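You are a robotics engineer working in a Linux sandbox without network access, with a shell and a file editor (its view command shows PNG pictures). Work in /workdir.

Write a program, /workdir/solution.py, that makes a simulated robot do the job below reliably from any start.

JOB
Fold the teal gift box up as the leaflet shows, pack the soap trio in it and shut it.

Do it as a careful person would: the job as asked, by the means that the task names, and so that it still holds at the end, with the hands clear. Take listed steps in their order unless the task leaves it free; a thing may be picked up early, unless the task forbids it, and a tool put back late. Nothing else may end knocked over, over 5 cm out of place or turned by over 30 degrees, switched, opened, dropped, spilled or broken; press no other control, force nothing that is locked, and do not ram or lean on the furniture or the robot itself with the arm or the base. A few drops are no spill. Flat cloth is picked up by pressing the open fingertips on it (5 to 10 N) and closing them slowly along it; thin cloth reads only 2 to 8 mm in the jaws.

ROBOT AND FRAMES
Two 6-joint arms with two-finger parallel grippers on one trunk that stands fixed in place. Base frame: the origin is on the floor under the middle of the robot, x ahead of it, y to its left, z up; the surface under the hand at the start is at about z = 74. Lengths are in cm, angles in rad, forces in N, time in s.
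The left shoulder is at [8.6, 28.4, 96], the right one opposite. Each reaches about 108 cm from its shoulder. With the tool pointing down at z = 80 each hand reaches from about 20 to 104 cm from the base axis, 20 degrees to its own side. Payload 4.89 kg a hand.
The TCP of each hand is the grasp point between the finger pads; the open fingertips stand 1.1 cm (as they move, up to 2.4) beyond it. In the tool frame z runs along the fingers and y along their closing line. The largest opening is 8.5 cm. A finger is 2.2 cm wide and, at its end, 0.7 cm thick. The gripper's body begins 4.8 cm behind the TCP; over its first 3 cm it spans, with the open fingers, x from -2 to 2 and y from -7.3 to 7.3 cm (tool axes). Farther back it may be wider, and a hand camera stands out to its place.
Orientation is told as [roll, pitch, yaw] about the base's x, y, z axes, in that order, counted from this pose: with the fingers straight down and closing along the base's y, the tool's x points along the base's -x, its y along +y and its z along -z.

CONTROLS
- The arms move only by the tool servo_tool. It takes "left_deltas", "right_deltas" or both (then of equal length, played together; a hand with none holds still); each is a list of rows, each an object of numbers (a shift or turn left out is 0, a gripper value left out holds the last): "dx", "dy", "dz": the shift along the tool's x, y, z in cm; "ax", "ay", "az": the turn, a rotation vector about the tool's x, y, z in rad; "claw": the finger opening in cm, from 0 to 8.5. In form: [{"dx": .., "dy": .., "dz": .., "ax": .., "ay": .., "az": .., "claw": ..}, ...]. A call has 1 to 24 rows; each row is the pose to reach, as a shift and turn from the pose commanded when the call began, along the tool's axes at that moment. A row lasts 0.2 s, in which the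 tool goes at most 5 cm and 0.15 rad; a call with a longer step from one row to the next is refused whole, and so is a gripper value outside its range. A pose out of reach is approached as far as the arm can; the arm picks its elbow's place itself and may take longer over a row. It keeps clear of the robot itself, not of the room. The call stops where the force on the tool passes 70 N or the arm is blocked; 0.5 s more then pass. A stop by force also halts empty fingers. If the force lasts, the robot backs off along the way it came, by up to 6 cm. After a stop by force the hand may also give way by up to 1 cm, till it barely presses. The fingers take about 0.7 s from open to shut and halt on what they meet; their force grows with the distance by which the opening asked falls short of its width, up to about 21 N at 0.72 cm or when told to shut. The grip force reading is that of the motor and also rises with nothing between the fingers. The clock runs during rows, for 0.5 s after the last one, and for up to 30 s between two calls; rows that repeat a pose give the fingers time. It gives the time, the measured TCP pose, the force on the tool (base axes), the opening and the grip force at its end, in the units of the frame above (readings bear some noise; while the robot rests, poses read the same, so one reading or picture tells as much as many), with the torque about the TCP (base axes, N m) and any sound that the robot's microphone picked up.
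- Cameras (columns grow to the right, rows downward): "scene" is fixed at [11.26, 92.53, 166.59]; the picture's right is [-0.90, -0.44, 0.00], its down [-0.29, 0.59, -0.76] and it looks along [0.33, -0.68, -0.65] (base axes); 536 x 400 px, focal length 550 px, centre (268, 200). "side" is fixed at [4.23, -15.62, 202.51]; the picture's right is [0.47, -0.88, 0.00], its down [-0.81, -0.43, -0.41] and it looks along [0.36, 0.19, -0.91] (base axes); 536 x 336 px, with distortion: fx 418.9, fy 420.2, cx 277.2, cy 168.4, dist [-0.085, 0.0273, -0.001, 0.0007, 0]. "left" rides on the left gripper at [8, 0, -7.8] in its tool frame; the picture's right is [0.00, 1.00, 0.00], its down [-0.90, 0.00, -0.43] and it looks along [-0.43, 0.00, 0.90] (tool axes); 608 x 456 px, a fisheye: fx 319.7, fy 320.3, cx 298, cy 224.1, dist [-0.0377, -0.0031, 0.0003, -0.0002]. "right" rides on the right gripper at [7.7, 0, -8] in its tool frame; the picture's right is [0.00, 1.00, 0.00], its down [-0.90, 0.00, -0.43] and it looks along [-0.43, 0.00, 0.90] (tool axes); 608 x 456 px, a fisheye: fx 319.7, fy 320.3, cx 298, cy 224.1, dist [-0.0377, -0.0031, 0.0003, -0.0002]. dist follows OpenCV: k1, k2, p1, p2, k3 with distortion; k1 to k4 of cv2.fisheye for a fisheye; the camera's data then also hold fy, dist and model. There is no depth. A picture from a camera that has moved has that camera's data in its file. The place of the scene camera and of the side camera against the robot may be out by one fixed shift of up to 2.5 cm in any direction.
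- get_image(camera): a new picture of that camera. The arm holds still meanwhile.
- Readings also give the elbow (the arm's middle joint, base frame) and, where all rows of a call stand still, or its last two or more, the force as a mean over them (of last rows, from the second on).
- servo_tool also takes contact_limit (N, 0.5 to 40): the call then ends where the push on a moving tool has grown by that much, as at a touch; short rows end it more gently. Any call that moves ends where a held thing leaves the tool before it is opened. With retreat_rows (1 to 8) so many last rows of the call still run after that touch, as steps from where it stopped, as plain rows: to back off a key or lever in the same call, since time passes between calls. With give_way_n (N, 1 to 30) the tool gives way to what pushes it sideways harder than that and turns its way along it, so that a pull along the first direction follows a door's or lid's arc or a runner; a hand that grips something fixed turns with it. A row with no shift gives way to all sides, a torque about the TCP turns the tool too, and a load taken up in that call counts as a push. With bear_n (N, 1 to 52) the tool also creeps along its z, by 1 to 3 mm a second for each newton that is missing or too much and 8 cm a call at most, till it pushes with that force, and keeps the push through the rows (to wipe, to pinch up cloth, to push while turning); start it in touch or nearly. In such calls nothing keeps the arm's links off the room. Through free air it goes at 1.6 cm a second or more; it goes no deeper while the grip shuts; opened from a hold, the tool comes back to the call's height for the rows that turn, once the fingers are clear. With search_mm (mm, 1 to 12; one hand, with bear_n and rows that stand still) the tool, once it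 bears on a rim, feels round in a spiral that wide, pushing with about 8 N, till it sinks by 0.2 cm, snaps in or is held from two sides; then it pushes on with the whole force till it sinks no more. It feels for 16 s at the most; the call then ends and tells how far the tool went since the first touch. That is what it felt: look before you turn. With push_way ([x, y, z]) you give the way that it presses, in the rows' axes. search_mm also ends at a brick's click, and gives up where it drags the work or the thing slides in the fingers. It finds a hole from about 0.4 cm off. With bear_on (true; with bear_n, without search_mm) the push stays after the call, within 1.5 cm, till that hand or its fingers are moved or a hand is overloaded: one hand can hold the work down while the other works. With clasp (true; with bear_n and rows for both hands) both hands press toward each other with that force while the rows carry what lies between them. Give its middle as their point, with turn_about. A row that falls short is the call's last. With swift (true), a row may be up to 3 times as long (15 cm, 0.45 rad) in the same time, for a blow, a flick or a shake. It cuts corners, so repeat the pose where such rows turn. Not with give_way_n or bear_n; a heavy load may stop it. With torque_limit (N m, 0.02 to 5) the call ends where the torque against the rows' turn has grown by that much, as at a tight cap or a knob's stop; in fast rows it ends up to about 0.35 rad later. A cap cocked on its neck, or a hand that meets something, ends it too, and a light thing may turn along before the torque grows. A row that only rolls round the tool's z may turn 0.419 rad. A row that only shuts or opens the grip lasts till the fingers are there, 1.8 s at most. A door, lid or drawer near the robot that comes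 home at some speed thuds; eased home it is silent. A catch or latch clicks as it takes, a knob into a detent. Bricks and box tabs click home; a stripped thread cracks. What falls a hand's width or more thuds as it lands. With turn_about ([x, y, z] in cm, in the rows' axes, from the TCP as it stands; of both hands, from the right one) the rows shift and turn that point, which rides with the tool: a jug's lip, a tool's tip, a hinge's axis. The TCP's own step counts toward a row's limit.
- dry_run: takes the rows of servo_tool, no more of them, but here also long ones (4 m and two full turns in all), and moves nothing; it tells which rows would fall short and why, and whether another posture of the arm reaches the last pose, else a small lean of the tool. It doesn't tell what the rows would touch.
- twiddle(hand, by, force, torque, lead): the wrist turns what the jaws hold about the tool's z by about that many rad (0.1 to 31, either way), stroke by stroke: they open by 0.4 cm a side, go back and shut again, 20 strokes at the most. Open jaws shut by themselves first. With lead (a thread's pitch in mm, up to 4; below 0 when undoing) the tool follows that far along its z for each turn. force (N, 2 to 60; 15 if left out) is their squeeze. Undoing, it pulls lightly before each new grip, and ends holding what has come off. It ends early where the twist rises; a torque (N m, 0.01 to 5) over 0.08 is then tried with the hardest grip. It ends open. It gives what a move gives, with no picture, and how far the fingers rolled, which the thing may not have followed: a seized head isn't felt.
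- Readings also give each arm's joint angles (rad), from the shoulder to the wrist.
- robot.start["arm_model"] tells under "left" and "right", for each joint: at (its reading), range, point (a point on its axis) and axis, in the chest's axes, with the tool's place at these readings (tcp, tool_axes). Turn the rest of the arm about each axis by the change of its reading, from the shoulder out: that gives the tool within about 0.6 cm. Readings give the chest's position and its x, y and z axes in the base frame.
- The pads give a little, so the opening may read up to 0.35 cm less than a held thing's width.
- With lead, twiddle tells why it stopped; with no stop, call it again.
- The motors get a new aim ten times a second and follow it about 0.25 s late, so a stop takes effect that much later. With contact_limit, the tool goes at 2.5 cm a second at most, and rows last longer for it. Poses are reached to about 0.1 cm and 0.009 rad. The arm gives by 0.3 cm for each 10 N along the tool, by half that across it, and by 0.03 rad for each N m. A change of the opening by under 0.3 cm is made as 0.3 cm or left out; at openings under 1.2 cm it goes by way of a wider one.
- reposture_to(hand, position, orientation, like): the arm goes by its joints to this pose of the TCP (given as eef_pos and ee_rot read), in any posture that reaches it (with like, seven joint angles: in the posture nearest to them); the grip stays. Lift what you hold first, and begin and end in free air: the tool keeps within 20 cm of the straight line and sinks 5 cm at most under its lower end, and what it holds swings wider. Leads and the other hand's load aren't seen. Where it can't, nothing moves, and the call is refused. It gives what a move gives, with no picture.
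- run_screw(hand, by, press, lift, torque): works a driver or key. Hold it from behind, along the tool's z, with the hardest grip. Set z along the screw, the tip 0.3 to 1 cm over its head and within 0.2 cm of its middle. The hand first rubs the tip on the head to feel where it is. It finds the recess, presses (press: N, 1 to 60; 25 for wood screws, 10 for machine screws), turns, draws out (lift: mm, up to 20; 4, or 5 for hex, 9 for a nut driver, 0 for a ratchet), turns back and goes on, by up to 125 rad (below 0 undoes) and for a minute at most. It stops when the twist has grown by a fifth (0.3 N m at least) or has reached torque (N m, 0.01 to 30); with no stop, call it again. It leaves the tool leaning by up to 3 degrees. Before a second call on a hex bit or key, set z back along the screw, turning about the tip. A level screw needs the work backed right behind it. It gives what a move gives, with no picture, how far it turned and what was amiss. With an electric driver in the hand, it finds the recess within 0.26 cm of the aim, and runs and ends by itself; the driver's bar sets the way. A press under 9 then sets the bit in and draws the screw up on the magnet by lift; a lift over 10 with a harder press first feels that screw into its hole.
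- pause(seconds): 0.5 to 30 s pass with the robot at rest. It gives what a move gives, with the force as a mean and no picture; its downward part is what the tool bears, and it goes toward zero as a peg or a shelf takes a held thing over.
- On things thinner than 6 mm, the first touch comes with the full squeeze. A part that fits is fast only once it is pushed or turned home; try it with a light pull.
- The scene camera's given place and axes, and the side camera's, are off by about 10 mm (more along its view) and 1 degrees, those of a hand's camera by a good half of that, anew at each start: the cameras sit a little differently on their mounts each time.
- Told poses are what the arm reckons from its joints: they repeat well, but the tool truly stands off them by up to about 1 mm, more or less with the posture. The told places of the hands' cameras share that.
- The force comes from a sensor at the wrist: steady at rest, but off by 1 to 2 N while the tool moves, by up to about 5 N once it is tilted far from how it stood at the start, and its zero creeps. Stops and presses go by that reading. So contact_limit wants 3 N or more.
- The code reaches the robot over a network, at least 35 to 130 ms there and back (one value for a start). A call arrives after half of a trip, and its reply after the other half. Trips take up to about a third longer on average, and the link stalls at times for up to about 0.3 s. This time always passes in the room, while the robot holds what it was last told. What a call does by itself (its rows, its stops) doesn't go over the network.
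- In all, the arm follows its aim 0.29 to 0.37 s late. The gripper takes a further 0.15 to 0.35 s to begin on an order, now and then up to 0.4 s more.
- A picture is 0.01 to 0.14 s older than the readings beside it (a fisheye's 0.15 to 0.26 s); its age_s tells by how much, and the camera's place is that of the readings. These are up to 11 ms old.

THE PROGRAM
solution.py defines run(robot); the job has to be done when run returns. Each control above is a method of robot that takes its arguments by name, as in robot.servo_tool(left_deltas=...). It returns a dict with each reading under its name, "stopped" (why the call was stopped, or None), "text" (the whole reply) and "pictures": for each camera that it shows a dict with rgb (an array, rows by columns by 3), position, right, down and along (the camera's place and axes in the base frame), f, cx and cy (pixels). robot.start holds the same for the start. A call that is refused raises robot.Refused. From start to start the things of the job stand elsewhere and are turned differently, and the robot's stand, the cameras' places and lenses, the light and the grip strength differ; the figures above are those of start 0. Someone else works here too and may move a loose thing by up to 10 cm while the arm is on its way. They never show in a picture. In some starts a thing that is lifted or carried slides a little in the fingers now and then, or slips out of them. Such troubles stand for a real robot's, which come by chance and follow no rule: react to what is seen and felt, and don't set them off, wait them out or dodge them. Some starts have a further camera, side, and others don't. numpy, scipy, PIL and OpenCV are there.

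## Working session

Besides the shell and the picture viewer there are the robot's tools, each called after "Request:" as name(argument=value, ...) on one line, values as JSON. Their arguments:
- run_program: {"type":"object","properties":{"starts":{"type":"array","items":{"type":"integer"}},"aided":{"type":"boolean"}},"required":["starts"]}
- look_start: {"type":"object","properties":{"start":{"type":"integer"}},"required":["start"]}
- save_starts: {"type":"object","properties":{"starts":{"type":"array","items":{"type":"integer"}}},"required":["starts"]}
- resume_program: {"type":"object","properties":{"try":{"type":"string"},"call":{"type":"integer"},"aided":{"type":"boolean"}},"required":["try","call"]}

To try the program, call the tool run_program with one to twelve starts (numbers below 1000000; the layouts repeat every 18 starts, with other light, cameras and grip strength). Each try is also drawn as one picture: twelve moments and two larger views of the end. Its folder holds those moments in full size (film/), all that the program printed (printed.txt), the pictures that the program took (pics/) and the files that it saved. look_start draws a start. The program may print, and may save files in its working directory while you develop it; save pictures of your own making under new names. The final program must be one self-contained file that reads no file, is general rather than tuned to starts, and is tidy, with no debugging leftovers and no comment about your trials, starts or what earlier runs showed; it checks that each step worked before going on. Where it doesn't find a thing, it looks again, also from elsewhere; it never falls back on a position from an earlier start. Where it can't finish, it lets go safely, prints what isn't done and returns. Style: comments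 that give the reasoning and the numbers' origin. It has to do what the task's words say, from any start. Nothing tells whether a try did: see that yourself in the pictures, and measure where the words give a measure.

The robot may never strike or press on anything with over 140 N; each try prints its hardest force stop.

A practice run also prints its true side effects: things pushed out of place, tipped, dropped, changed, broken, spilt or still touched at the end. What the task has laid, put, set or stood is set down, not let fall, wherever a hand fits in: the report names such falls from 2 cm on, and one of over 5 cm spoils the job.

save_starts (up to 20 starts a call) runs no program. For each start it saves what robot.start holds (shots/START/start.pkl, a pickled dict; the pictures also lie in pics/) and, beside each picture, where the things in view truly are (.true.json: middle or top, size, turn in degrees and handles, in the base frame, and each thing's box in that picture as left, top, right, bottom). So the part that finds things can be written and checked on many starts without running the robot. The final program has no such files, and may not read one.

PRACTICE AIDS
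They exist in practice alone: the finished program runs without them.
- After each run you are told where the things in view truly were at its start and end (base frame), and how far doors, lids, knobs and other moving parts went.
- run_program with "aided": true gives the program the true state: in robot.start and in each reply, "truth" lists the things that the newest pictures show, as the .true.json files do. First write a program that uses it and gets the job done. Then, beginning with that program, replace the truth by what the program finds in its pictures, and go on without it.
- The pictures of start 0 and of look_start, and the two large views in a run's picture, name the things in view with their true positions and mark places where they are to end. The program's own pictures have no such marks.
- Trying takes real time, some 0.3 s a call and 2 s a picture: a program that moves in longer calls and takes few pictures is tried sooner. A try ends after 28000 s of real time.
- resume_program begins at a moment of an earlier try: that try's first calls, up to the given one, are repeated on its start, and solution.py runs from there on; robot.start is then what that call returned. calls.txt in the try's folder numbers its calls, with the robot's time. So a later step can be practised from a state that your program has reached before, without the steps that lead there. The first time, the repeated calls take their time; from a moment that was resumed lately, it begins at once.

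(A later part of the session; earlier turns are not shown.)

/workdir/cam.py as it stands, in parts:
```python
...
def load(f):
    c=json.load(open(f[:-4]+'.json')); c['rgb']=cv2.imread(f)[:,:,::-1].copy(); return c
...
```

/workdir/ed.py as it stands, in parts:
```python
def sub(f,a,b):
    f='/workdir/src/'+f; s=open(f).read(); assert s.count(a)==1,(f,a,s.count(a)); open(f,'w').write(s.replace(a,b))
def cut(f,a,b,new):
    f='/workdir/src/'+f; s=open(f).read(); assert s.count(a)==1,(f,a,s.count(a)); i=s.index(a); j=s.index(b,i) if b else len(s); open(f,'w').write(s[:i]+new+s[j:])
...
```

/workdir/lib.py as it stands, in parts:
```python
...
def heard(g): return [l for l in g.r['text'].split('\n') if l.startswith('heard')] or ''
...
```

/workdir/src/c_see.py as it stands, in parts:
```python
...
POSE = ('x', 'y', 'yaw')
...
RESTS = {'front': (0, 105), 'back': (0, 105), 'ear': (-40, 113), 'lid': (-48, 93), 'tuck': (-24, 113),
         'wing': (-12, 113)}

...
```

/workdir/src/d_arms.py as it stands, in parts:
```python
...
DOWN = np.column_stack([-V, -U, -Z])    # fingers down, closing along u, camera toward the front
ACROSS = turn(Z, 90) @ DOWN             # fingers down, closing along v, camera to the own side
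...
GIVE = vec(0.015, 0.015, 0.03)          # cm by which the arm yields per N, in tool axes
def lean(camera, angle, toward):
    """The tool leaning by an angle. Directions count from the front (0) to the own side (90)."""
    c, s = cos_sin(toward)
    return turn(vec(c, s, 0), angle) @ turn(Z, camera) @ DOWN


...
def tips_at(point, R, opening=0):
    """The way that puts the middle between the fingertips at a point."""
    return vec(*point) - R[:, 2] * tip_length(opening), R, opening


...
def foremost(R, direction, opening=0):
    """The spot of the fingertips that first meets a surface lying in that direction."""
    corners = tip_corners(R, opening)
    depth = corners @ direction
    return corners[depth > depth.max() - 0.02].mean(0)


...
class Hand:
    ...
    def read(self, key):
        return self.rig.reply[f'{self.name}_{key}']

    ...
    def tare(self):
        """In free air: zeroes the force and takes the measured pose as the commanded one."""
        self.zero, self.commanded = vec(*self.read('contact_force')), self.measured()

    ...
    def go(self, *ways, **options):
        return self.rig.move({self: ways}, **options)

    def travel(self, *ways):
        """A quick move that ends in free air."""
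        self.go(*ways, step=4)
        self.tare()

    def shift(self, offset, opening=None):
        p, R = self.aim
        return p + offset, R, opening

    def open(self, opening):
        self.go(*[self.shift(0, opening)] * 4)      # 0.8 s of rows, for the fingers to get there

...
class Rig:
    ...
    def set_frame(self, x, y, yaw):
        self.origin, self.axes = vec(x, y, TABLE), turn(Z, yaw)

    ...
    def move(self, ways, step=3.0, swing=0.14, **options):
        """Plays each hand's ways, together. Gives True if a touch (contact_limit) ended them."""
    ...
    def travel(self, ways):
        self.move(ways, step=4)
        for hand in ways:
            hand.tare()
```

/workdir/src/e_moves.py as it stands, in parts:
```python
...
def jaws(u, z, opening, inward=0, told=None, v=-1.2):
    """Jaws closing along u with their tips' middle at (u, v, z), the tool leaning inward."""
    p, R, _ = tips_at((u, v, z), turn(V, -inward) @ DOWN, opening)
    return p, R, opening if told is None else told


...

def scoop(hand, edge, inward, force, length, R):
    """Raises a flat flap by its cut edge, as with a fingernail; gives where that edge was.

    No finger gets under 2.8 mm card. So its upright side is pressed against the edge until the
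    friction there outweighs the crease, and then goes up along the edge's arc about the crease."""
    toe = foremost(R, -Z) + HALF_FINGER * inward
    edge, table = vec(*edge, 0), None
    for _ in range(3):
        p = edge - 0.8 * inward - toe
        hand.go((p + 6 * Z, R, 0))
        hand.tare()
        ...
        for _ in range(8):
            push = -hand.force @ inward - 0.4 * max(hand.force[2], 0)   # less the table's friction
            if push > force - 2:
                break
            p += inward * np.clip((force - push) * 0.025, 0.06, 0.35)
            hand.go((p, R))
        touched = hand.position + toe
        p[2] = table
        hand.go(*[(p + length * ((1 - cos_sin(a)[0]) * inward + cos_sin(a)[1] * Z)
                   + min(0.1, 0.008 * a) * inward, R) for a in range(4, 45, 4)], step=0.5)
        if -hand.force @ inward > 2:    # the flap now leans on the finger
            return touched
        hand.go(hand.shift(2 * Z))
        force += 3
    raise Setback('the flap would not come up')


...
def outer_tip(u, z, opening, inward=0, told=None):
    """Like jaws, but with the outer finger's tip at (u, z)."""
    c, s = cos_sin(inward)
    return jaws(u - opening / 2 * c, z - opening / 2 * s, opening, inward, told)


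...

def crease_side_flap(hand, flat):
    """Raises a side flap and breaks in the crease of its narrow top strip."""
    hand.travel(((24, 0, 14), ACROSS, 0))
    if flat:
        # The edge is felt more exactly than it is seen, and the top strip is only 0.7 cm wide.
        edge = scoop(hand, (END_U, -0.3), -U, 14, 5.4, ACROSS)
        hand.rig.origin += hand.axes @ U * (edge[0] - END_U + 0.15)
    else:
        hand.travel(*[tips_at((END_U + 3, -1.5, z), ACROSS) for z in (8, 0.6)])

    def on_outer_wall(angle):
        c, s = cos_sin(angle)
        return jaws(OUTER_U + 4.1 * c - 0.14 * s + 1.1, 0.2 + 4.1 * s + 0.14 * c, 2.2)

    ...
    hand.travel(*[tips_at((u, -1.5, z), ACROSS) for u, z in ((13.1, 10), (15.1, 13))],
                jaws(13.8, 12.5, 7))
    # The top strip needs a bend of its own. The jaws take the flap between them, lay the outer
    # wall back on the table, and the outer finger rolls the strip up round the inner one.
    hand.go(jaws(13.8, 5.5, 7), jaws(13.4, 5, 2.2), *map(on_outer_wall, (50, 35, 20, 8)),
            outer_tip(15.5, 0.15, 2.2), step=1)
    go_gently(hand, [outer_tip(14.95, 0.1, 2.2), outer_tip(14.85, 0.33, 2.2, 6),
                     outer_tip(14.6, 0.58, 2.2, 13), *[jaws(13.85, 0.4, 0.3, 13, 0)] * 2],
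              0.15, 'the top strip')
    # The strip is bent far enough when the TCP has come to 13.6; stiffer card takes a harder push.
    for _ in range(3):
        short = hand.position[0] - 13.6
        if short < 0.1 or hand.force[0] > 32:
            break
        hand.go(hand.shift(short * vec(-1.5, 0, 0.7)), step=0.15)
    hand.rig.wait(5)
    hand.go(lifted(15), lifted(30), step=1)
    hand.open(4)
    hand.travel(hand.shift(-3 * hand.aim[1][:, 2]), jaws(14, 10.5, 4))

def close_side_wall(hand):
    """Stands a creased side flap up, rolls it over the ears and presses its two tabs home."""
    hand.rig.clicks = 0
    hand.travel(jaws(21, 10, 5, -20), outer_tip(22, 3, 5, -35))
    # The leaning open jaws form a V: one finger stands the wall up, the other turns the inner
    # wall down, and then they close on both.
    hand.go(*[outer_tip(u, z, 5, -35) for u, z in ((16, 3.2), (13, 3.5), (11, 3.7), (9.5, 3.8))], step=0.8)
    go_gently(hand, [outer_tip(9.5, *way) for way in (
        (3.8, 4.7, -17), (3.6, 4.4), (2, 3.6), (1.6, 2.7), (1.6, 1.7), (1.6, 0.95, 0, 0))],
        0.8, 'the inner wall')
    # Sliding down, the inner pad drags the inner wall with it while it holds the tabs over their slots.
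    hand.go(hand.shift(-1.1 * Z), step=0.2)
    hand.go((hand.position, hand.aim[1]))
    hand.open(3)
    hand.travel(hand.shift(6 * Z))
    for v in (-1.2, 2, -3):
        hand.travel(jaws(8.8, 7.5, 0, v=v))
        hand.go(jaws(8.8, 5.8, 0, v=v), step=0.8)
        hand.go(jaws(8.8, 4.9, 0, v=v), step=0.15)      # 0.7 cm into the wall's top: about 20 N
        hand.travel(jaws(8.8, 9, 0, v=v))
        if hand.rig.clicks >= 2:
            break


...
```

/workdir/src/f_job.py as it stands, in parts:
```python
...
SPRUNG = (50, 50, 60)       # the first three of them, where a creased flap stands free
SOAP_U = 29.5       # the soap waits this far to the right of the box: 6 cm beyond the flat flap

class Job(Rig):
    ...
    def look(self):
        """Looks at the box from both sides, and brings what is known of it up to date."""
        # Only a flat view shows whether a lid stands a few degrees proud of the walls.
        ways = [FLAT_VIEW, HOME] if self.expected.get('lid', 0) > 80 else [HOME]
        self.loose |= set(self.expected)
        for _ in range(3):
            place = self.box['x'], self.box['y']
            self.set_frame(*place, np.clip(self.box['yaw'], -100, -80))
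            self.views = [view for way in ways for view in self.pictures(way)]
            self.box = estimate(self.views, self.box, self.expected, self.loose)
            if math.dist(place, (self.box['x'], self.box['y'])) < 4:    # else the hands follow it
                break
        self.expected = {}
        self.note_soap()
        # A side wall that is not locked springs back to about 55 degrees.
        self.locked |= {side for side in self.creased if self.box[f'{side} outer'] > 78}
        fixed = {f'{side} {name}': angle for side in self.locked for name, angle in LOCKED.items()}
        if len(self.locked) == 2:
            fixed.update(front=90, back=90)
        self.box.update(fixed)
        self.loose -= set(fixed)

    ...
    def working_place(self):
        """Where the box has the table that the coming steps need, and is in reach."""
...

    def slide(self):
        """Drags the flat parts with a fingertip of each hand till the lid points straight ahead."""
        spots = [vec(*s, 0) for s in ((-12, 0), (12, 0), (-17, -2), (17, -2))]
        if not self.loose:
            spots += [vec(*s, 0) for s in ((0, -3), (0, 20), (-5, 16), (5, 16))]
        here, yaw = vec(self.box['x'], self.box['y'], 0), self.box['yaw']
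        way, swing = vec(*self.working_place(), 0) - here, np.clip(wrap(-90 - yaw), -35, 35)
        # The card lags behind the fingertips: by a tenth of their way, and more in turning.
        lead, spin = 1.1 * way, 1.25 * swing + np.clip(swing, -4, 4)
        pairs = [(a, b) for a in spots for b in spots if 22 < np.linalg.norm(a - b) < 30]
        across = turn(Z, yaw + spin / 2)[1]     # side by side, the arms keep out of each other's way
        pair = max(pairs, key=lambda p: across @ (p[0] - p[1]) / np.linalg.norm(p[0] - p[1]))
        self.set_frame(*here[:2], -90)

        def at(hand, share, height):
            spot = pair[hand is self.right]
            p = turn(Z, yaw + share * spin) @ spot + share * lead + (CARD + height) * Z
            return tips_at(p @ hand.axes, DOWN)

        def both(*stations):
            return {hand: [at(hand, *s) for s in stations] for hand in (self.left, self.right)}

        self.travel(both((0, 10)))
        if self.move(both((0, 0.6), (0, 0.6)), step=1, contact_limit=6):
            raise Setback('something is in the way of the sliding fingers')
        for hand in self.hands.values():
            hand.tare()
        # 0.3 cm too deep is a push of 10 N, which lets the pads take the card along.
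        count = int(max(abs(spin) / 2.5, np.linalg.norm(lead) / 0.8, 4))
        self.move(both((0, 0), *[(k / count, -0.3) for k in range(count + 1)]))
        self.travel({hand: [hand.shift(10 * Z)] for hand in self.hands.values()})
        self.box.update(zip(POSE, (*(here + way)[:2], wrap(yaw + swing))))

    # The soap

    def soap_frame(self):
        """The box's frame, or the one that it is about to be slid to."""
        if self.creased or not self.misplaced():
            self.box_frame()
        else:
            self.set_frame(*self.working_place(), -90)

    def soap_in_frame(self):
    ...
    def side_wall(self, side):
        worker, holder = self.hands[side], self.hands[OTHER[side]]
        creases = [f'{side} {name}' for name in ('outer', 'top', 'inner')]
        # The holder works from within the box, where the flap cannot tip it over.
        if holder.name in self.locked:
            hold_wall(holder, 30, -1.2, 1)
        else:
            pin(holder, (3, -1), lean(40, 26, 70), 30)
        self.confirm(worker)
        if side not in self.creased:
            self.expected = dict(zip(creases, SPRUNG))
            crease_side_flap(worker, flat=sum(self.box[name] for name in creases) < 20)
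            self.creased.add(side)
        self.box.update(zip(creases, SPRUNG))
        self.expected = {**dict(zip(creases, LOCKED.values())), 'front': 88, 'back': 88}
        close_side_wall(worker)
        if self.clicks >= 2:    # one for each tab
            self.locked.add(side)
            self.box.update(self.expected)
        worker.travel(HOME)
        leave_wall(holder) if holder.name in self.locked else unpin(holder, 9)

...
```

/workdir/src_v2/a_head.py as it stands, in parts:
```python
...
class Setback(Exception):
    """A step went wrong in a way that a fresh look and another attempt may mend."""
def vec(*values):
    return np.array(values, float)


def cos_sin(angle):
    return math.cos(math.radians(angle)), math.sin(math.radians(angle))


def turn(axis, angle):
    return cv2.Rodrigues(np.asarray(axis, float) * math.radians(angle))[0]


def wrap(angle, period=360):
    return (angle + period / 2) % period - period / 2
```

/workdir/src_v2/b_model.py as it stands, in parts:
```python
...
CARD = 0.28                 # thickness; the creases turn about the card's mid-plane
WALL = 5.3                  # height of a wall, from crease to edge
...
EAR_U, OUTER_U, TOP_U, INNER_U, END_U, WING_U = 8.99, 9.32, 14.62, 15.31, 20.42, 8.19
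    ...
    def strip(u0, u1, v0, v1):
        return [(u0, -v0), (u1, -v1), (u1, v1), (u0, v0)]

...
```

```bash
cd /workdir; cp -r src src_v3; grep -h "slide:" runs/06[028]_start*/log.txt | awk 'NR%1==0' | grep -v "12\.[0-9]*\] F" | grep -v " 3\.[1-4][0-9]*\] F" | sed -E 's/  +/ /g' | cut -c1-150 | head -60; cat ed.py; cat kin.py | head -60
```

```text
 [30] slide:1119 l p=[11.97 -0.33 2.68] F=[ 0.6 -1.4 6.9] w=0.0 r p=[11.94 0.36 2.69] F=[ 1.6 -1.6 8.7] w=0.0 
 [31] slide:1122 l p=[-7.62 0.3 2.69] F=[ 2.5 -1.7 6.4] w=0.0 r p=[31.57 0.37 2.67] F=[-4.6 -0.7 7.4] w=0.0 
 [32] slide:1122 l p=[-12.58 0.58 2.66] F=[ 3.7 -1.1 6.4] w=0.0 r p=[36.55 0.46 2.67] F=[-4.3 -0.7 8.2] w=0.0 
 [30] slide:1119 l p=[17.17 -0.1 2.65] F=[ 0.1 -1.3 8.7] w=0.0 r p=[11.94 -1.31 2.65] F=[ 1.8 -1.6 8.8] w=0.0 
 [31] slide:1122 l p=[2.94 0.86 2.69] F=[ 1.8 -0.1 4.8] w=0.0 r p=[25.92 3.23 2.66] F=[-4.1 -1.1 7.5] w=0.0 
 [40] slide:1119 l p=[12.01 0.18 2.67] F=[ 0.7 -2.3 9.6] w=0.0 r p=[12. -0.09 2.66] F=[ 0.6 -1.6 9.2] w=0.0 
 [41] slide:1122 l p=[9.67 0.4 2.66] F=[ 3.2 -1.1 6.2] w=0.0 r p=[14.35 0.45 2.66] F=[-3.1 -1.3 7.6] w=0.0 
 [35] slide:1119 l p=[11.23 -4.23 2.63] F=[ 0.6 -2.6 9.5] w=0.0 r p=[16.59 4.13 2.64] F=[-0.5 -1.2 8.2] w=0.0 
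 [36] slide:1122 l p=[-6.64 -6.75 2.65] F=[4.4 0.1 9.6] w=0.0 r p=[35.85 -7.37 2.38] F=[-0.2 0.3 -0.2] w=0.0 
 [37] slide:1122 l p=[-12.14 -7.61 2.66] F=[ 3.3 -0.3 8.1] w=0.0 r p=[ 40.91 -10.62 2.37] F=[-4.7 3.2 8.4] w=0.0 
 [46] slide:1119 l p=[11.6 -3.07 2.62] F=[ 0.4 -1.9 7.6] w=0.0 r p=[16.94 2.37 2.65] F=[ 0.1 -2.4 8.3] w=0.0 
 [47] slide:1122 l p=[10.51 -3.08 2.65] F=[2.3 0.2 6.9] w=0.0 r p=[18.5 -5.84 2.66] F=[0. 3.8 6.5] w=0.0 
 [56] slide:1119 l p=[11.91 -0.98 2.64] F=[ 1.6 -0.9 8.3] w=0.0 r p=[17.13 -0.59 2.64] F=[ 0.8 -2.6 9.1] w=0.0 
 [57] slide:1122 l p=[12.01 -0.86 2.63] F=[-1.3 -1.1 7.7] w=0.0 r p=[16.92 -3.02 2.68] F=[0.2 3.9 7.3] w=0.0 
 [124] slide:1119 l p=[11.98 -0.86 2.64] F=[ 0.8 -2.6 8.6] w=0.0 r p=[11.93 0.77 2.66] F=[ 0.9 -4. 8.8] w=0.0 
 [125] slide:1122 l p=[12.34 -9.5 2.65] F=[0.3 3.6 7.7] w=0.0 r p=[11.77 -9.68 2.65] F=[0.9 3.7 8.2] w=0.0 
 [195] slide:1119 l p=[11.96 -0.28 2.65] F=[ 1.6 -2.7 8.9] w=0.0 r p=[12. 0.23 2.66] F=[ 0.2 -1.4 7.4] w=0.0 
 [196] slide:1122 l p=[12.01 3.89 2.66] F=[ 0. -3.6 6.1] w=0.0 r p=[11.96 3.78 2.66] F=[-0.5 -3.1 7.3] w=0.0 
 [34] slide:1115 l p=[19.29 5.21 3.2 ] F=[-0.5 -0.1 0.2] w=0.0 r p=[ 6.4 15.99 3.2 ] F=[-0.6 0.8 0.8] w=0.0 
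 [35] slide:1119 l p=[19.28 5.2 2.65] F=[-0.7 -1.5 8.8] w=0.0 r p=[ 6.31 15.9 2.67] F=[ 1.3 -2.1 8.7] w=0.0 
 [36] slide:1122 l p=[-4.86 8.07 2.66] F=[ 3.2 -0.1 6.1] w=0.0 r p=[32.1 2.72 2.4 ] F=[-2.9 2. 4.7] w=0.0 
 [37] slide:1122 l p=[-13.9 8.03 2.63] F=[3.1 0.4 6.9] w=0.0 r p=[39.52 -2.46 2.4 ] F=[-4.7 2.7 7.6] w=0.0 
 [46] slide:1119 l p=[ 8.92 -8.07 2.65] F=[ 0.2 -1.3 6.3] w=0.0 r p=[13.9 9.91 2.67] F=[ 0.2 -1. 4.7] w=0.0 
 [47] slide:1122 l p=[12.19 -2.85 2.64] F=[-1.1 -4.4 6.2] w=0.0 r p=[16.56 -5.98 2.64] F=[0.3 3.9 5.7] w=0.0 
 [56] slide:1119 l p=[11.65 -3.14 2.66] F=[-0.5 -0.9 6.8] w=0.0 r p=[16.89 2.49 2.69] F=[ 0.6 -1.6 6.4] w=0.0 
 [57] slide:1122 l p=[12.32 -0.51 2.65] F=[-0.4 -3.5 6.9] w=0.0 r p=[16.54 -3.17 2.69] F=[0.8 3.6 6.8] w=0.0 
 [66] slide:1119 l p=[11.98 -1.42 2.63] F=[1.1 0.2 6.5] w=0.0 r p=[17.15 0.04 2.66] F=[ 0.3 -2. 6.2] w=0.0 
 [67] slide:1122 l p=[11.97 1.05 2.66] F=[ 0.3 -3.1 7.5] w=0.0 r p=[16.92 -1.21 2.68] F=[0.6 3.1 7.2] w=0.0 
 [76] slide:1119 l p=[11.91 -0.92 2.65] F=[ 1.4 -0.7 9.3] w=0.0 r p=[11.96 0.93 2.68] F=[ 0.2 -1.2 6.9] w=0.0 
 [77] slide:1122 l p=[11.79 1.39 2.64] F=[-0.7 -3.1 10.1] w=0.0 r p=[12.17 1.08 2.67] F=[-2.2 -1.8 5.6] w=0.0 
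 [86] slide:1119 l p=[11.99 -0.85 2.68] F=[-0.2 0.5 7. ] w=0.0 r p=[11.97 0.86 2.7 ] F=[ 0.5 -1.6 7.4] w=0.0 
 [87] slide:1122 l p=[11.92 1. 2.65] F=[ 0.2 -3.4 8.2] w=0.0 r p=[11.99 0.86 2.7 ] F=[-0.8 1. 5.8] w=0.0 
 [96] slide:1119 l p=[12. -0.64 2.66] F=[ 0.4 -0.9 6.8] w=0.0 r p=[11.98 0.69 2.69] F=[-1.9 -2. 4.7] w=0.0 
 [97] slide:1122 l p=[11.95 0.73 2.66] F=[ 0.3 -4.9 9.7] w=0.0 r p=[11.99 0.7 2.68] F=[ 1.4 -1.9 7.3] w=0.0 
 [126] slide:1119 l p=[11.97 -0.63 2.65] F=[ 1.3 -2.8 8.8] w=0.0 r p=[12. 0.68 2.68] F=[ 1.1 -1. 6.4] w=0.0 
 [127] slide:1122 l p=[12.31 0.66 2.68] F=[-0.5 -1.9 3.6] w=0.0 r p=[11.76 0.89 2.7 ] F=[-0.5 0. 0.9] w=0.0 stopped in row 2 (left hand): the force on
 [32] slide:1152 l p=[-5.49 0.57 2.66] F=[ 7.6 -1.1 11.3] w=0.0 r p=[29.64 0.19 2.67] F=[-1.6 -0.3 9.6] w=0.0 
 [33] slide:1152 l p=[-11.89 0.92 2.65] F=[ 8.5 -1.6 14.2] w=0.0 r p=[36. 0.14 2.65] F=[-2.2 0.2 9.7] w=0.0 
 [89] slide:1152 l p=[11.82 -1.21 2.67] F=[2.1 4.5 9.5] w=0.0 r p=[12.26 -1.88 2.67] F=[0.4 3.8 8.6] w=0.0 
 [32] slide:1152 l p=[-5.16 5.34 2.7 ] F=[ 5.7 -1.6 11.5] w=0.0 r p=[29.06 7.41 2.65] F=[-2.9 -1.7 7.5] w=0.0 
 [33] slide:1152 l p=[-5.96 5.48 2.67] F=[ 5. -1.7 12. ] w=0.0 r p=[29.77 7.81 2.67] F=[-3.3 -2.1 7.2] w=0.0 
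 [97] slide:1152 l p=[11.04 0.21 2.7 ] F=[ 1.9 -5.1 10.8] w=0.0 r p=[12.83 -1.64 2.66] F=[-1.9 4.2 7.6] w=0.0 
 [32] slide:1152 l p=[-8.44 10.84 2.67] F=[ 3.6 -1.3 6.9] w=0.0 r p=[34.06 -1.13 2.68] F=[-3.3 2.8 7. ] w=0.0 
 [33] slide:1152 l p=[-18.02 11.07 2.66] F=[ 4.3 -0.3 7.8] w=0.0 r p=[40.53 -6.37 2.41] F=[-2.3 0.5 2.3] w=0.0 
 [42] slide:1152 l p=[12.93 -0.31 2.64] F=[-0.6 -5.2 12. ] w=0.0 r p=[15.41 -5.88 2.69] F=[2.1 4.3 7. ] w=0.0 
 [33] slide:1152 l p=[2.02 3.58 2.66] F=[ 5.9 -0.3 11.9] w=0.0 r p=[26.61 8.94 2.63] F=[-3.7 -3.1 9.5] w=0.0 
 [32] slide:1152 l p=[-4.75 -5.61 2.65] F=[ 3. -0.2 7.3] w=0.0 r p=[33.66 -7.71 2.66] F=[-3. 2. 6.7] w=0.0 
 [33] slide:1152 l p=[-11.8 -6.09 2.66] F=[3.1 0.3 7.9] w=0.0 r p=[ 40.08 -12.65 2.38] F=[-1.5 1.4 2.4] w=0.0 
 [42] slide:1152 l p=[10.99 -1.46 2.64] F=[3.4 0.1 7.8] w=0.0 r p=[12.97 -3.51 2.68] F=[-0.6 3.3 5.5] w=0.0 
 [97] slide:1152 l p=[12.16 -9.64 2.65] F=[-0.4 2.5 6.1] w=0.0 r p=[11.96 -9.77 2.64] F=[0.1 2.7 6.9] w=0.0 
 [168] slide:1152 l p=[12.21 3.77 2.65] F=[-0.7 -3.4 5.6] w=0.0 r p=[11.8 3.73 2.66] F=[-0.4 -3.5 7.3] w=0.0 
 [32] slide:1152 l p=[-3.47 8.54 2.65] F=[ 4.8 -1.4 8.8] w=0.0 r p=[30.71 3.26 2.68] F=[-4.3 2.9 7.3] w=0.0 
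 [33] slide:1152 l p=[-14.34 8.6 2.66] F=[ 4.2 -1.1 8.3] w=0.0 r p=[39.5 -3.08 2.68] F=[-3.4 2.8 6.5] w=0.0 
 [42] slide:1152 l p=[13.44 -0.15 2.67] F=[ 0.8 -4.8 12.6] w=0.0 r p=[14.76 -7.12 2.39] F=[0.2 1.2 0.3] w=0.0 
 [51] slide:1152 l p=[12.08 0.62 2.65] F=[ 0.7 -6. 10.4] w=0.0 r p=[11.68 -1.49 2.71] F=[0.4 3.4 5.9] w=0.0 
 [32] slide:1152 l p=[ 0.73 -7.42 2.64] F=[2.2 0.8 5.5] w=0.0 r p=[28.32 -7.31 2.68] F=[-3.6 -0.2 8.5] w=0.0 
 [33] slide:1152 l p=[ -3.32 -11.59 2.67] F=[2.5 1.6 7.3] w=0.0 r p=[32.04 -6.9 2.67] F=[-3.7 0.9 8.1] w=0.0 
 [42] slide:1152 l p=[10.27 -1.06 2.67] F=[1.8 2.5 6. ] w=0.0 r p=[13.53 0.93 2.68] F=[-1.2 -3.8 8.9] w=0.0 
 [97] slide:1152 l p=[17.34 -5.71 2.66] F=[-1.7 2. 6.3] w=0.0 r p=[ 6.6 -6.96 2.67] F=[3. 3. 8.3] w=0.0 
 [33] slide:1190 l p=[10.78 -2.94 2.68] F=[1.5 0. 2.1] w=0.0 r p=[17.79 2.58 2.69] F=[-0.1 -0.3 0.1] w=0.0 stopped in row 5 (left hand): the force on 
def sub(f,a,b):
    f='/workdir/src/'+f; s=open(f).read(); assert s.count(a)==1,(f,a,s.count(a)); open(f,'w').write(s.replace(a,b))
def cut(f,a,b,new):
    f='/workdir/src/'+f; s=open(f).read(); assert s.count(a)==1,(f,a,s.count(a)); i=s.index(a); j=s.index(b,i) if b else len(s); open(f,'w').write(s[:i]+new+s[j:])
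A,B,C,D,M,J='a_head.py','b_model.py','c_see.py','d_arms.py','e_moves.py','f_job.py'
# kinematic replay of the steps: how near the arms come to the side wall, the table, the reach limit
import geo,sys,types
from geo import ik,fk,caps,cpts,AM,gpts
exec(''.join(open(f).read() for f in sorted(__import__('glob').glob('/workdir/src/[a-f]_*.py'))))
import pickle
np.set_printoptions(suppress=True,precision=1,linewidth=200)
START=pickle.load(open('/workdir/shots/0/start.pkl','rb'))
JJ=[0,1,3,4,5,6]
def step_ik(h,p,R,q):
    for _ in range(12):
        c,Rc,P,X=fk(h,q); e=np.r_[p-c,30*Rotation.from_matrix(R@Rc.T).as_rotvec()]
        if np.linalg.norm(e)<.02: break
        Jm=np.array([np.r_[np.cross(x,c-o),30*x] for o,x in zip(P,X)]).T
        q=q+np.linalg.solve(Jm.T@Jm+.5*np.eye(6),Jm.T@e)
    return q,np.linalg.norm(e)
class Fake(Job):
    def __init__(s):
        super().__init__(types.SimpleNamespace(start=dict(START)))
        s.q={h:np.array([AM[h]['at'][j] for j in JJ]) for h in HANDS}; s.rec={}
    def wait(s,t): pass
    def confirm(s,h): s.box_frame()
    def picture(s,h): return None
    def move(s,ways,step=3,swing=.14,**o):
        f=sys._getframe(1)
        while f.f_code.co_name in ('move','go','travel','open','bear','call','go_gently'): f=f.f_back
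        for hand in ways:
            for p,R,w in hand.rows(ways[hand],max(step,2),swing):
                P,Rb=hand.to_base(p,R); h=hand.name
                s.q[h],e=step_ik(h,P,Rb,s.q[h]); S=cpts(caps(h,s.q[h])[2:]); G=gpts(0,P,Rb)
                y=max((SIDE[h]*-S[:,1]+S[:,3]).max(),(SIDE[h]*-G[:,1]).max())
                r=s.rec.setdefault((s.tag,h),[0,'',0,9])
                if y>r[0]: r[:2]=y,f.f_code.co_name
                r[2]=max(r[2],e); r[3]=min(r[3],abs(np.sin(s.q[h][4])))
            hand.commanded=P,Rb
            s.reply={**s.reply,f'{h}_eef_pos':P,f'{h}_ee_rot':Rotation.from_matrix(Rb@np.diag([-1,1,-1])).as_euler('xyz')}
        return o.get('contact_limit')==3
def scoop(hand,edge,inward,force,length,R):
    p=vec(*edge,0)-0.8*inward-(foremost(R,-Z)+HALF_FINGER*inward); hand.go((p+6*Z,R),(p,R)); return vec(*edge,0)
def play(x,y,yaw,only=None):
    j=Fake(); j.box.update(x=x,y=y,yaw=yaw)
    def do(tag,f,*a,**b):
        j.box.update(b); j.tag=tag; j.box_frame()
        if only and not any(o in tag for o in only): return
        f(*a); j.tag='look'; j.set_frame(x,y,np.clip(yaw,-100,-80)); j.pictures(HOME)
    do('home',j.pictures,HOME)
    do('front',j.front_wall); do('tuckh',j.tuck_handle); do('back',j.back_wall)
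    do('rears',j.ears,'right'); do('lears',j.ears,'left'); do('square',j.square_walls)
    do('rside',j.side_wall,'right'); j.locked.add('right'); do('lside',j.side_wall,'left'); j.locked.add('left')
    do('open',j.lid_back); do('soap',lambda:j.right.go(((SOAP_U,3,15),ACROSS),((SOAP_U,3,4),DOWN),((20,-.5,4),ACROSS),((0,0,11),ACROSS)))
    do('tuck',j.tuck,lid=-21); do('rwing',j.wing,'right',lid=-5); do('lwing',j.wing,'left',lid=-11); do('shut',j.shut); do('flat',j.pictures,FLAT_VIEW)
    return j.rec
if __name__=='__main__':
    for P in eval(sys.argv[1]):
        rec=play(*P,only=sys.argv[2:])
        print(P,' '.join(f"{t}{'' if h=='right' else '(L)'}:{r[0]:.0f}"+(f'@{r[1]}' if r[0]>55 else '')+(f' UNREACH{r[2]:.1f}' if r[2]>.3 else '')+(f' sing{r[3]:.2f}' if r[3]<.35 else '') for (t,h),r in rec.items() if h=='right' or r[2]>.3 or r[3]<.35))
```

```bash
cd /workdir; python3 - <<'E'
import pickle,numpy as np
S=pickle.load(open('shots/0/start.pkl','rb'))
m=S['arm_model']['left']
for k,v in m.items(): print(k,np.round(np.array(v,float),2).tolist() if not isinstance(v,str) else v)
import glob,json
for i in range(18):
    f=sorted(glob.glob(f'shots/{i}/**/*.true.json',recursive=True))
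    T={}
    for g in f:
        tr=json.load(open(g)); tr=tr['things'] if isinstance(tr,dict) else tr
        T.update({t['name']:t for t in tr})
    b=T['teal gift box']; s=T.get('soap trio')
    print(i,b['centre'][:2],b['yaw'],s and (s['centre'][:2],s['yaw']))
E
```

```text
at [-0.19, 0.13, 0.0, 1.6, 1.73, 1.57, -0.19]
range [[-2.97, 2.97], [-1.66, 1.95], [0.0, 0.0], [0.03, 2.86], [-1.15, 4.76], [-2.97, 2.97], [-3.05, 3.05]]
point [[6.0, 42.0, 0.0], [8.56, 28.44, 0.0], [8.56, 28.44, 0.0], [11.49, 42.33, 42.15], [49.52, 49.52, 35.95], [51.88, 37.04, 35.95], [61.71, 38.9, 25.95]]
axis [[0.0, 0.0, -1.0], [-0.19, 0.98, 0.0], [0.0, 0.0, 0.0], [-0.19, 0.98, 0.0], [0.19, -0.98, 0.0], [0.98, 0.19, 0.0], [0.0, 0.0, 1.0]]
slides [0.0, 0.0, 0.0, 0.0, 0.0, 0.0, 0.0]
tcp [61.71, 38.89, 11.74]
tool_axes [[-1.0, 0.0, 0.0], [0.0, 1.0, -0.0], [0.0, -0.0, -1.0]]
0 [36.2, 11.1] -74.0 ([38.7, -21.2], 115.0)
1 [39.3, 22.1] -88.0 ([49.3, -8.7], -147.0)
2 [31.6, 16.9] -99.0 ([42.2, -14.7], 129.0)
3 [34.5, 9.0] -108.0 ([44.5, -20.2], -88.0)
4 [37.4, 13.7] -102.0 ([40.7, -26.1], 121.0)
5 [33.2, 17.2] -87.0 ([31.6, -17.4], -171.0)
6 [77.3, 11.4] -69.0 ([81.0, -21.4], -41.0)
7 [42.8, 21.1] -15.0 ([34.3, -10.8], -141.0)
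8 [67.3, 10.7] -133.0 ([62.0, -16.8], -141.0)
9 [36.3, 21.9] -64.0 ([41.3, -13.3], -110.0)
10 [37.4, 15.5] -50.0 ([28.7, -15.0], -106.0)
11 [31.5, 12.4] -97.0 ([41.8, -17.0], 92.0)
12 [39.0, 10.3] -74.0 ([53.6, -15.5], -149.0)
13 [38.1, 16.4] -96.0 ([63.5, -7.1], -12.0)
14 [42.5, 16.5] -122.0 ([54.9, -9.7], -3.0)
15 [49.0, 21.1] -41.0 ([56.2, -27.8], -109.0)
16 [44.3, 18.9] -124.0 ([56.5, -22.8], -163.0)
17 [37.8, 12.1] -124.0 ([46.7, -15.9], -94.0)
```

```bash
cd /workdir; python3 - <<'E'
from ed import *
cut(J,'    def slide(self):','    # The soap\n','''    def slide(self):
        """Drags the flat parts with a fingertip of each hand till the lid points straight ahead."""
        spots = [vec(*s, 0) for s in ((-12, 0), (12, 0), (-17, -2), (17, -2))]
        if not self.loose:
            spots += [vec(*s, 0) for s in ((0, -3), (0, 20), (-5, 16), (5, 16))]
        here, yaw = vec(self.box['x'], self.box['y'], 0), self.box['yaw']
        way, swing = vec(*self.working_place(), 0) - here, np.clip(wrap(-90 - yaw), -35, 35)
        # The card lags behind the fingertips: by a tenth of their way, and more in turning.
        lead, spin = 1.1 * way, 1.25 * swing + np.clip(swing, -4, 4)

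        def track(spot, share):
            return turn(Z, yaw + share * spin) @ spot + share * lead

        def merit(pair):
            # Side by side, the arms keep out of each other's way.
            line = track(pair[0], 0.5) - track(pair[1], 0.5)
            room = math.dist(here + track(pair[0], 0), LEFT_FOOT)
            return line[1] / np.linalg.norm(line) - max(36 - room, 0) / 20

        pairs = [(a, b) for a in spots for b in spots if 22 < math.dist(a, b) < 30]
        spot = dict(zip((self.left, self.right), max(pairs, key=merit)))
        drag = {hand: track(spot[hand], 1) - track(spot[hand], 0) for hand in spot}
        self.set_frame(*here[:2], -90)

        def at(hand, share, height):
            # A fingertip that is pushed over the table digs in and judders. So the hands lean the
            # way they go and trail their pads, unless the lid already stands there.
            u, v, _ = drag[hand] @ hand.axes / max(map(np.linalg.norm, drag.values()))
            toward = math.degrees(math.atan2(u, -v))
            R = lean(wrap(toward - 45, 180) + 45, 20 * math.hypot(u, v), toward)
            R = DOWN if self.box['back'] > 25 else R
            p = track(spot[hand], share) @ hand.axes + (CARD + height) * Z
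            return p - foremost(R, -Z), R, 0

        def both(*stations):
            return {hand: [at(hand, *station) for station in stations] for hand in spot}

        self.travel(both((0, 10)))
        if self.move(both((0, 0.6), (0, 0.6)), step=1, contact_limit=6):
            raise Setback('something is in the way of the sliding fingers')
        for hand in spot:
            hand.tare()
        # 0.3 cm too deep is a push of 10 N, which lets the pads take the card along.
        count = int(max(abs(spin) / 2.5, np.linalg.norm(lead) / 0.8, 4))
        self.move(both((0, 0), *[(k / count, -0.3) for k in range(count + 1)]))
        self.travel({hand: [hand.shift(10 * Z)] for hand in spot})
        self.box.update(zip(POSE, (*(here + way)[:2], wrap(yaw + swing))))

''')
sub(J,"SOAP_U = 29.5 ","LEFT_FOOT = vec(6, 42, 0)   # the left arm's upright axis; within 36 cm of it the hand is cramped\nSOAP_U = 29.5 ")
E
./mk.py from=068_start9 "first=slide box" nth=0 last=calibrate n=6
```

```text
resume call 29 of 211
```

Request:
resume_program(try="068_start9", call=29, aided=true)

```text
start 9: the program ran to its end; ended at 96 s after 39 calls; force stops 0; side effects: none; picture: runs/069_start9/film.png
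truly, at the start (base frame, cm): teal gift box middle [36.3, 21.9, 74.1], turned -64.0 degrees; soap trio middle [41.3, -13.3, 75.4], turned -110.0 degrees; teal gift box inside top [36.7, 22.1, 74.3], turned -64.0 degrees; teal gift box tuck flap middle [58.1, 32.5, 74.1], turned to -0.0 degrees (shut 90.0, open 0.0); teal gift box left lid wing middle [46.8, 38.3, 74.1], turned to 0.0 degrees (shut 90.0, open 0.0); teal gift box lid middle [51.1, 29.1, 74.1], turned to -0.0 degrees (shut 90.0, open 0.0); teal gift box left back ear middle [38.6, 35.8, 74.1], turned to 0.0 degrees (shut 90.0, open 0.0); teal gift box back wall middle [43.8, 25.6, 74.1], turned to -0.0 degrees (shut 90.0, open 0.0); teal gift box right lid wing middle [55.6, 20.1, 74.1], turned to 0.0 degrees (shut 90.0, open 0.0); teal gift box right inner wall middle [44.2, 5.8, 74.1], turned to 0.0 degrees (shut 90.0, open 0.0); leaflet middle [75.9, 16.0, 87.3], turned -97.0 degrees; teal gift box right wall top middle [42.9, 8.5, 74.1], turned to 0.0 degrees (shut 90.0, open 0.0); teal gift box right back ear middle [48.7, 15.2, 74.1], turned to 0.0 degrees (shut 90.0, open 0.0); teal gift box right outer wall middle [41.6, 11.2, 74.1], turned to -0.0 degrees (shut 90.0, open 0.0); teal gift box left wall top middle [29.8, 35.4, 74.1], turned to 0.0 degrees (shut 90.0, open 0.0); teal gift box left outer wall middle [31.1, 32.7, 74.1], turned to -0.0 degrees (shut 90.0, open 0.0)
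truly, at the end (base frame, cm): teal gift box middle [33.4, -0.2, 74.2], turned -89.0 degrees; soap trio middle [36.3, -29.5, 75.4], turned 180.0 degrees; teal gift box inside top [33.8, -0.2, 74.3], turned -89.0 degrees; teal gift box left inner wall middle [33.1, 17.7, 74.2], turned to 0.0 degrees (shut 90.0, open 0.0); teal gift box right inner wall middle [33.8, -18.1, 74.2], turned to 0.0 degrees (shut 90.0, open 0.0); teal gift box right wall top middle [33.7, -15.2, 74.2], turned to 0.1 degrees (shut 90.0, open 0.0); teal gift box left wall top middle [33.2, 14.8, 74.2], turned to 0.1 degrees (shut 90.0, open 0.0); teal gift box right outer wall middle [33.7, -12.2, 74.2], turned to 0.0 degrees (shut 90.0, open 0.0); teal gift box left outer wall middle [33.2, 11.8, 74.1], turned to -0.0 degrees (shut 90.0, open 0.0); teal gift box right front ear middle [25.5, -11.8, 74.2], turned to 0.0 degrees (shut 90.0, open 0.0); teal gift box left front ear middle [25.1, 11.1, 74.2], turned to 0.0 degrees (shut 90.0, open 0.0); teal gift box right back ear middle [41.8, -11.5, 74.2], turned to 0.0 degrees (shut 90.0, open 0.0); teal gift box left back ear middle [41.4, 11.4, 74.2], turned to 0.1 degrees (shut 90.0, open 0.0); teal gift box front wall middle [25.2, -0.3, 74.2], turned to 0.0 degrees (shut 90.0, open 0.0); teal gift box right lid wing middle [50.2, -10.0, 74.2], turned to 0.0 degrees (shut 90.0, open 0.0); teal gift box left lid wing middle [49.8, 10.3, 74.2], turned to 0.1 degrees (shut 90.0, open 0.0)
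truly, parts that move: teal gift box tuck flap turns from 90 (shut) to 0 (open) degrees: -0 at the start, -0 to -0 on the way, 0 at the end; teal gift box left lid wing turns from 90 (shut) to 0 (open) degrees: 0 at the start, 0 to 0.1 on the way, 0.1 at the end; teal gift box lid turns from 90 (shut) to 0 (open) degrees: -0 at the start, -0 to -0 on the way, 0 at the end; teal gift box left back ear turns from 90 (shut) to 0 (open) degrees: 0 at the start, 0 to 0.1 on the way, 0.1 at the end; teal gift box back wall turns from 90 (shut) to 0 (open) degrees: -0 at the start, -0 to -0 on the way, 0 at the end; teal gift box right lid wing turns from 90 (shut) to 0 (open) degrees: 0 at the start, 0 to 0 on the way, 0 at the end; teal gift box right inner wall turns from 90 (shut) to 0 (open) degrees: 0 at the start, 0 to 0.1 on the way, 0 at the end; teal gift box right wall top turns from 90 (shut) to 0 (open) degrees: 0 at the start, -0.1 to 0.1 on the way, 0.1 at the end
slide box x2, calibrate
```

```bash
cd /workdir; sed -E 's/  +/ /g' runs/069_start9/log.txt | cut -c1-170; grep -n "LEFT_FOOT" src/f_job.py
```

```text
==== slide box
 [1] slide:1199 l p=[11.83 12.08 12.82] F=[ 1. -1.1 -0.1] w=0.0 r p=[15.92 5.86 12.87] F=[ 0.2 -0.4 -0.6] w=0.0 
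 [2] slide:1200 l p=[11.74 12.17 3.48] F=[0.3 0.1 0.4] w=0.0 r p=[15.8 5.86 3.43] F=[-0.3 0.6 0.2] w=0.0 
 [3] slide:1206 l p=[-12.16 13.74 2.92] F=[ 3.1 -0.6 6.9] w=0.0 r p=[33.95 -4.06 2.89] F=[-2.7 0.6 6.2] w=0.0 
 [4] slide:1206 l p=[-19.99 13.59 2.9 ] F=[4.5 0.8 8.4] w=0.0 r p=[38.53 -6.87 2.88] F=[-1. -0.7 4.9] w=0.0 
 [5] slide:1207 l p=[-20.07 13.49 12.68] F=[-0.1 0.1 -0.5] w=0.0 r p=[38.5 -6.98 12.72] F=[-0.1 -0.3 -0.3] w=0.0 
 [6] pictures:1062 l p=[21.93 -3. 23.1 ] F=[-1.3 0.6 1. ] w=0.0 r p=[22.03 -2.95 22.9 ] F=[-1. 0.1 0.4] w=0.0 
[10] t=60 SEEN (34.74 2.25 -91.6) agree 0.98 soap [ 36.38 -29.03 -180.53 0.97]
 TRUTH (34.52 1.90 -91.9) tilt 0 soap ([36.3, -29.5, 75.4], 180.0) stale []
==== slide box
 [11] slide:1199 l p=[12.05 0.53 12.87] F=[ 0.5 -1.8 -0.9] w=0.0 r p=[11.58 -0.31 12.86] F=[ 0.8 -0.6 0.2] w=0.0 
 [12] slide:1200 l p=[12.19 0.45 3.47] F=[ 0.1 0.1 -0.1] w=0.0 r p=[11.58 -0.13 3.5 ] F=[ 0.3 0.1 -0.3] w=0.0 
 [13] slide:1206 l p=[ 9.78 -1.46 2.89] F=[3. 2.9 9.4] w=0.0 r p=[13.89 -0.83 2.85] F=[-3.8 1.3 8.2] w=0.0 
 [14] slide:1207 l p=[ 9.65 -1.61 12.62] F=[-0.1 0.5 -0.8] w=0.0 r p=[14.03 -0.9 12.61] F=[ 0. 0.3 -0.4] w=0.0 
 [15] pictures:1062 l p=[21.98 -2.98 22.94] F=[-0.7 1.3 1. ] w=0.0 r p=[21.95 -2.93 22.94] F=[-0.1 -0.2 0.3] w=0.0 
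[19] t=78 SEEN (33.67 0.18 -88.8) agree 0.98 soap [ 36.4 -29.04 179.64 0.97]
 TRUTH (33.43 -0.20 -89.1) tilt 0 soap ([36.3, -29.5, 75.4], 180.0) stale []
==== calibrate
 [20] pictures:1062 l p=[16.02 5.91 20.02] F=[ 0.9 -0.5 -0.2] w=0.0 r p=[16.05 5.97 19.97] F=[0.4 0.1 0.5] w=0.0 
 [25] pictures:1062 l p=[11.96 -1.93 16.02] F=[-1.3 0.8 1. ] w=0.0 r p=[11.97 -2. 16.05] F=[-0.8 0.1 -0.1] w=0.0 
 [30] pictures:1062 l p=[22.06 -3.07 23. ] F=[ 0.7 0. -0.6] w=0.0 r p=[22.09 -3.06 22.96] F=[ 0.1 0.1 -0.1] w=0.0 
 [35] pictures:1062 l p=[22.05 -3.01 22.96] F=[-0.2 -0.2 0. ] w=0.0 r p=[21.99 -3. 23.01] F=[ 0.1 -0.3 0.3] w=0.0 
[39] t=95 SEEN (33.35 -0.12 -88.9) agree 0.98 soap [ 36. -29.37 -0.22 0.97]
 TRUTH (33.43 -0.20 -89.1) tilt 0 soap ([36.3, -29.5, 75.4], 180.0) stale []
span [17.5 65. ] mounts {'left': array([-0.21, -0.26, -0.2 , -0.52, 0.07, -0.43]), 'right': array([-0.36, 0.01, -0.74, 0.66, -0.52, 0.55])}
8:LEFT_FOOT = vec(6, 42, 0)   # the left arm's upright axis; within 36 cm of it the hand is cramped
152:            room = math.dist(here + track(pair[0], 0), LEFT_FOOT)
```

```bash
cd /workdir; python3 - <<'E'
from ed import *
sub(M,'''def scoop(hand, edge, inward, force, length, R):
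    """Raises a flat flap by its cut edge, as with a fingernail; gives where that edge was.
''','''def scoop(hand, edge, inward, force, length, R, start=0):
    """Raises a low flap (at the angle start) by its cut edge; gives where that edge was.
''')
sub(M,'''        hand.go(*[(p + length * ((1 - cos_sin(a)[0]) * inward + cos_sin(a)[1] * Z)
                   + min(0.1, 0.008 * a) * inward, R) for a in range(4, 45, 4)], step=0.5)
''','''        arc = [length * (s * Z - c * inward) for c, s in map(cos_sin, np.linspace(start, 44, 12))]
        hand.go(*[(p + point - arc[0] + min(0.1, 0.032 * k) * inward, R)
                  for k, point in enumerate(arc) if k], step=0.5)
''')
cut(M,'def crease_side_flap(hand, flat):','    def on_outer_wall','''def crease_side_flap(hand, angles):
    """Raises a side flap, whose three creases stand at these angles, and bends its top strip."""
    widths = np.diff((OUTER_U, TOP_U, INNER_U, END_U))
    u, z = widths @ np.array([cos_sin(a) for a in np.cumsum(angles)]) + (OUTER_U, 0)
    hand.travel(((24, 0, 14), ACROSS, 0))
    if z < 0.6:
        # The edge is felt more exactly than it is seen, and the top strip is only 0.7 cm wide.
        edge = scoop(hand, (END_U, -0.3), -U, 14, 5.4, ACROSS)
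        hand.rig.origin += hand.axes @ U * (edge[0] - END_U + 0.15)
    elif z < 3.3:
        scoop(hand, (u, -0.3), -U, 6, 5.4, ACROSS, math.degrees(math.asin(z / 5.4)))
    else:
        hand.travel(*[tips_at((END_U + 3, -1.5, z), ACROSS) for z in (8, 0.6)])

''')
sub(M,'''              0.15, 'the top strip')
''','''              0.15, 'the top strip')
    if hand.read('width') < CARD / 2:
        raise Setback('the side flap is not between the fingers')
''')
sub(M,'''    hand.rig.clicks = 0
''','')
sub(M,'''        0.8, 'the inner wall')
''','''        0.8, 'the inner wall')
    # On their way the tabs scrape over the floor and have to lift the inner wall, which the pad
    # holds down. If the jaws stall there, they let it rise and shut again.
    for _ in range(3):
        if hand.read('width') < 1.2:
            break
        hand.go(*[outer_tip(9.5, 1.6, hand.read('width') + 0.4)] * 3,
                *[outer_tip(9.5, 1.9, 0.95, 0, 0)] * 4)
''')
sub(M,'''    for v in (-1.2, 2, -3):
        hand.travel(jaws(8.8, 7.5, 0, v=v))
        hand.go(jaws(8.8, 5.8, 0, v=v), step=0.8)
        hand.go(jaws(8.8, 4.9, 0, v=v), step=0.15)      # 0.7 cm into the wall's top: about 20 N
''','''    for v, force in ((-1.2, 22), (2, 28), (-3, 28), (0, 35)):
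        hand.travel(jaws(8.8, 7.5, 0, v=v))
        hand.go(jaws(8.8, 5.8, 0, v=v), step=0.8)
        hand.go(jaws(8.8, WALL + CARD - GIVE[2] * force, 0, v=v), step=0.15)
''')
sub(C,'''         'wing': (-12, 113)}''','''         'wing': (-12, 113), 'outer': (0, 70), 'inner': (0, 90)}''')
sub(J,'''        # A side wall that is not locked springs back to about 55 degrees.
        self.locked |= {side for side in self.creased if self.box[f'{side} outer'] > 78}
''','''        # A side wall that is not locked springs back to about 55 degrees. One that has stayed up
        # through three rounds of pressing is taken as locked, even if no clicks were heard.
        self.locked |= {side for side in self.creased
                        if self.box[f'{side} outer'] > 78 and self.attempts[f'{side} side wall'] > 2}
''')
sub(J,'''            crease_side_flap(worker, flat=sum(self.box[name] for name in creases) < 20)
            self.creased.add(side)
''','''            crease_side_flap(worker, [self.box[name] for name in creases])
            self.creased.add(side)
            self.clicks = 0
''')
E
./mk.py from=068_start0 "first=right side wall" nth=0 "last=left side wall" n=3
```

```text
resume call 255 of 510
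```

Request:
resume_program(try="068_start0", call=255, aided=true)

```text
start 0: the program ran to its end; ended at 692 s after 103 calls; force stops 4, the hardest at 87 N; side effects: none; picture: runs/070_start0/film.png
truly, at the start (base frame, cm): teal gift box middle [36.2, 11.1, 74.1], turned -74.0 degrees; soap trio middle [38.7, -21.2, 75.4], turned 115.0 degrees; teal gift box inside top [36.6, 11.2, 74.3], turned -74.0 degrees; teal gift box right inner wall middle [41.0, -6.2, 74.1], turned to 0.0 degrees (shut 90.0, open 0.0); teal gift box left lid wing middle [49.5, 25.3, 74.1], turned to 0.0 degrees (shut 90.0, open 0.0); teal gift box right wall top middle [40.2, -3.4, 74.1], turned to 0.0 degrees (shut 90.0, open 0.0); teal gift box tuck flap middle [59.6, 17.6, 74.1], turned to -0.0 degrees (shut 90.0, open 0.0); teal gift box right outer wall middle [39.4, -0.5, 74.1], turned to -0.0 degrees (shut 90.0, open 0.0); teal gift box right back ear middle [47.2, 2.2, 74.1], turned to 0.0 degrees (shut 90.0, open 0.0); leaflet middle [76.9, 11.1, 87.3], turned -79.0 degrees; teal gift box left back ear middle [41.0, 24.3, 74.1], turned to 0.0 degrees (shut 90.0, open 0.0); teal gift box lid middle [52.1, 15.5, 74.1], turned to -0.0 degrees (shut 90.0, open 0.0); teal gift box right lid wing middle [54.9, 5.8, 74.1], turned to 0.0 degrees (shut 90.0, open 0.0); teal gift box right front ear middle [31.4, -2.1, 74.1], turned to -0.0 degrees (shut 90.0, open 0.0)
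truly, at the end (base frame, cm): teal gift box middle [36.8, 1.2, 74.1], turned -90.0 degrees; soap trio middle [40.6, -29.5, 75.4], turned -1.0 degrees; teal gift box inside top [37.2, 1.2, 74.3], turned -90.0 degrees; teal gift box left lid wing middle [42.4, 11.3, 85.1], turned to 0.2 degrees (shut 90.0, open 0.0); teal gift box right lid wing middle [42.3, -9.0, 85.1], turned to 0.2 degrees (shut 90.0, open 0.0); teal gift box left wall top middle [36.8, 10.2, 79.4], turned to 94.6 degrees (shut 90.0, open 0.0); teal gift box right wall top middle [36.7, -7.8, 79.4], turned to 94.5 degrees (shut 90.0, open 0.0); teal gift box tuck flap middle [42.2, 1.2, 92.7], turned to 2.1 degrees (shut 90.0, open 0.0); teal gift box left outer wall middle [36.8, 10.5, 76.8], turned to 89.5 degrees (shut 90.0, open 0.0); teal gift box left front ear middle [33.6, 10.2, 76.7], turned to 89.5 degrees (shut 90.0, open 0.0); teal gift box left inner wall middle [36.8, 9.9, 76.8], turned to 85.8 degrees (shut 90.0, open 0.0); teal gift box right outer wall middle [36.7, -8.2, 76.8], turned to 89.5 degrees (shut 90.0, open 0.0); teal gift box right front ear middle [33.5, -7.8, 76.7], turned to 89.5 degrees (shut 90.0, open 0.0); teal gift box right inner wall middle [36.7, -7.5, 76.8], turned to 85.9 degrees (shut 90.0, open 0.0); teal gift box left back ear middle [40.0, 10.2, 76.7], turned to 89.5 degrees (shut 90.0, open 0.0); teal gift box right back ear middle [39.9, -7.8, 76.7], turned to 89.5 degrees (shut 90.0, open 0.0)
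truly, parts that move: teal gift box right inner wall turns from 90 (shut) to 0 (open) degrees: 0 at the start, -15.2 to 108 on the way, 85.9 at the end; teal gift box left lid wing turns from 90 (shut) to 0 (open) degrees: 0 at the start, 0 to 0.2 on the way, 0.2 at the end; teal gift box right wall top turns from 90 (shut) to 0 (open) degrees: 0 at the start, -0.3 to 119.6 on the way, 94.5 at the end; teal gift box tuck flap turns from 90 (shut) to 0 (open) degrees: -0 at the start, -24.6 to 113.9 on the way, 2.1 at the end; teal gift box right outer wall turns from 90 (shut) to 0 (open) degrees: -0 at the start, -0.3 to 90.3 on the way, 89.5 at the end; teal gift box right back ear turns from 90 (shut) to 0 (open) degrees: 0 at the start, -39.4 to 155.7 on the way, 89.5 at the end; teal gift box left back ear turns from 90 (shut) to 0 (open) degrees: 0 at the start, -39.4 to 155 on the way, 89.5 at the end; teal gift box lid turns from 90 (shut) to 0 (open) degrees: -0 at the start, -6.9 to 5.7 on the way, 0.8 at the end
right side wall, left side wall
```

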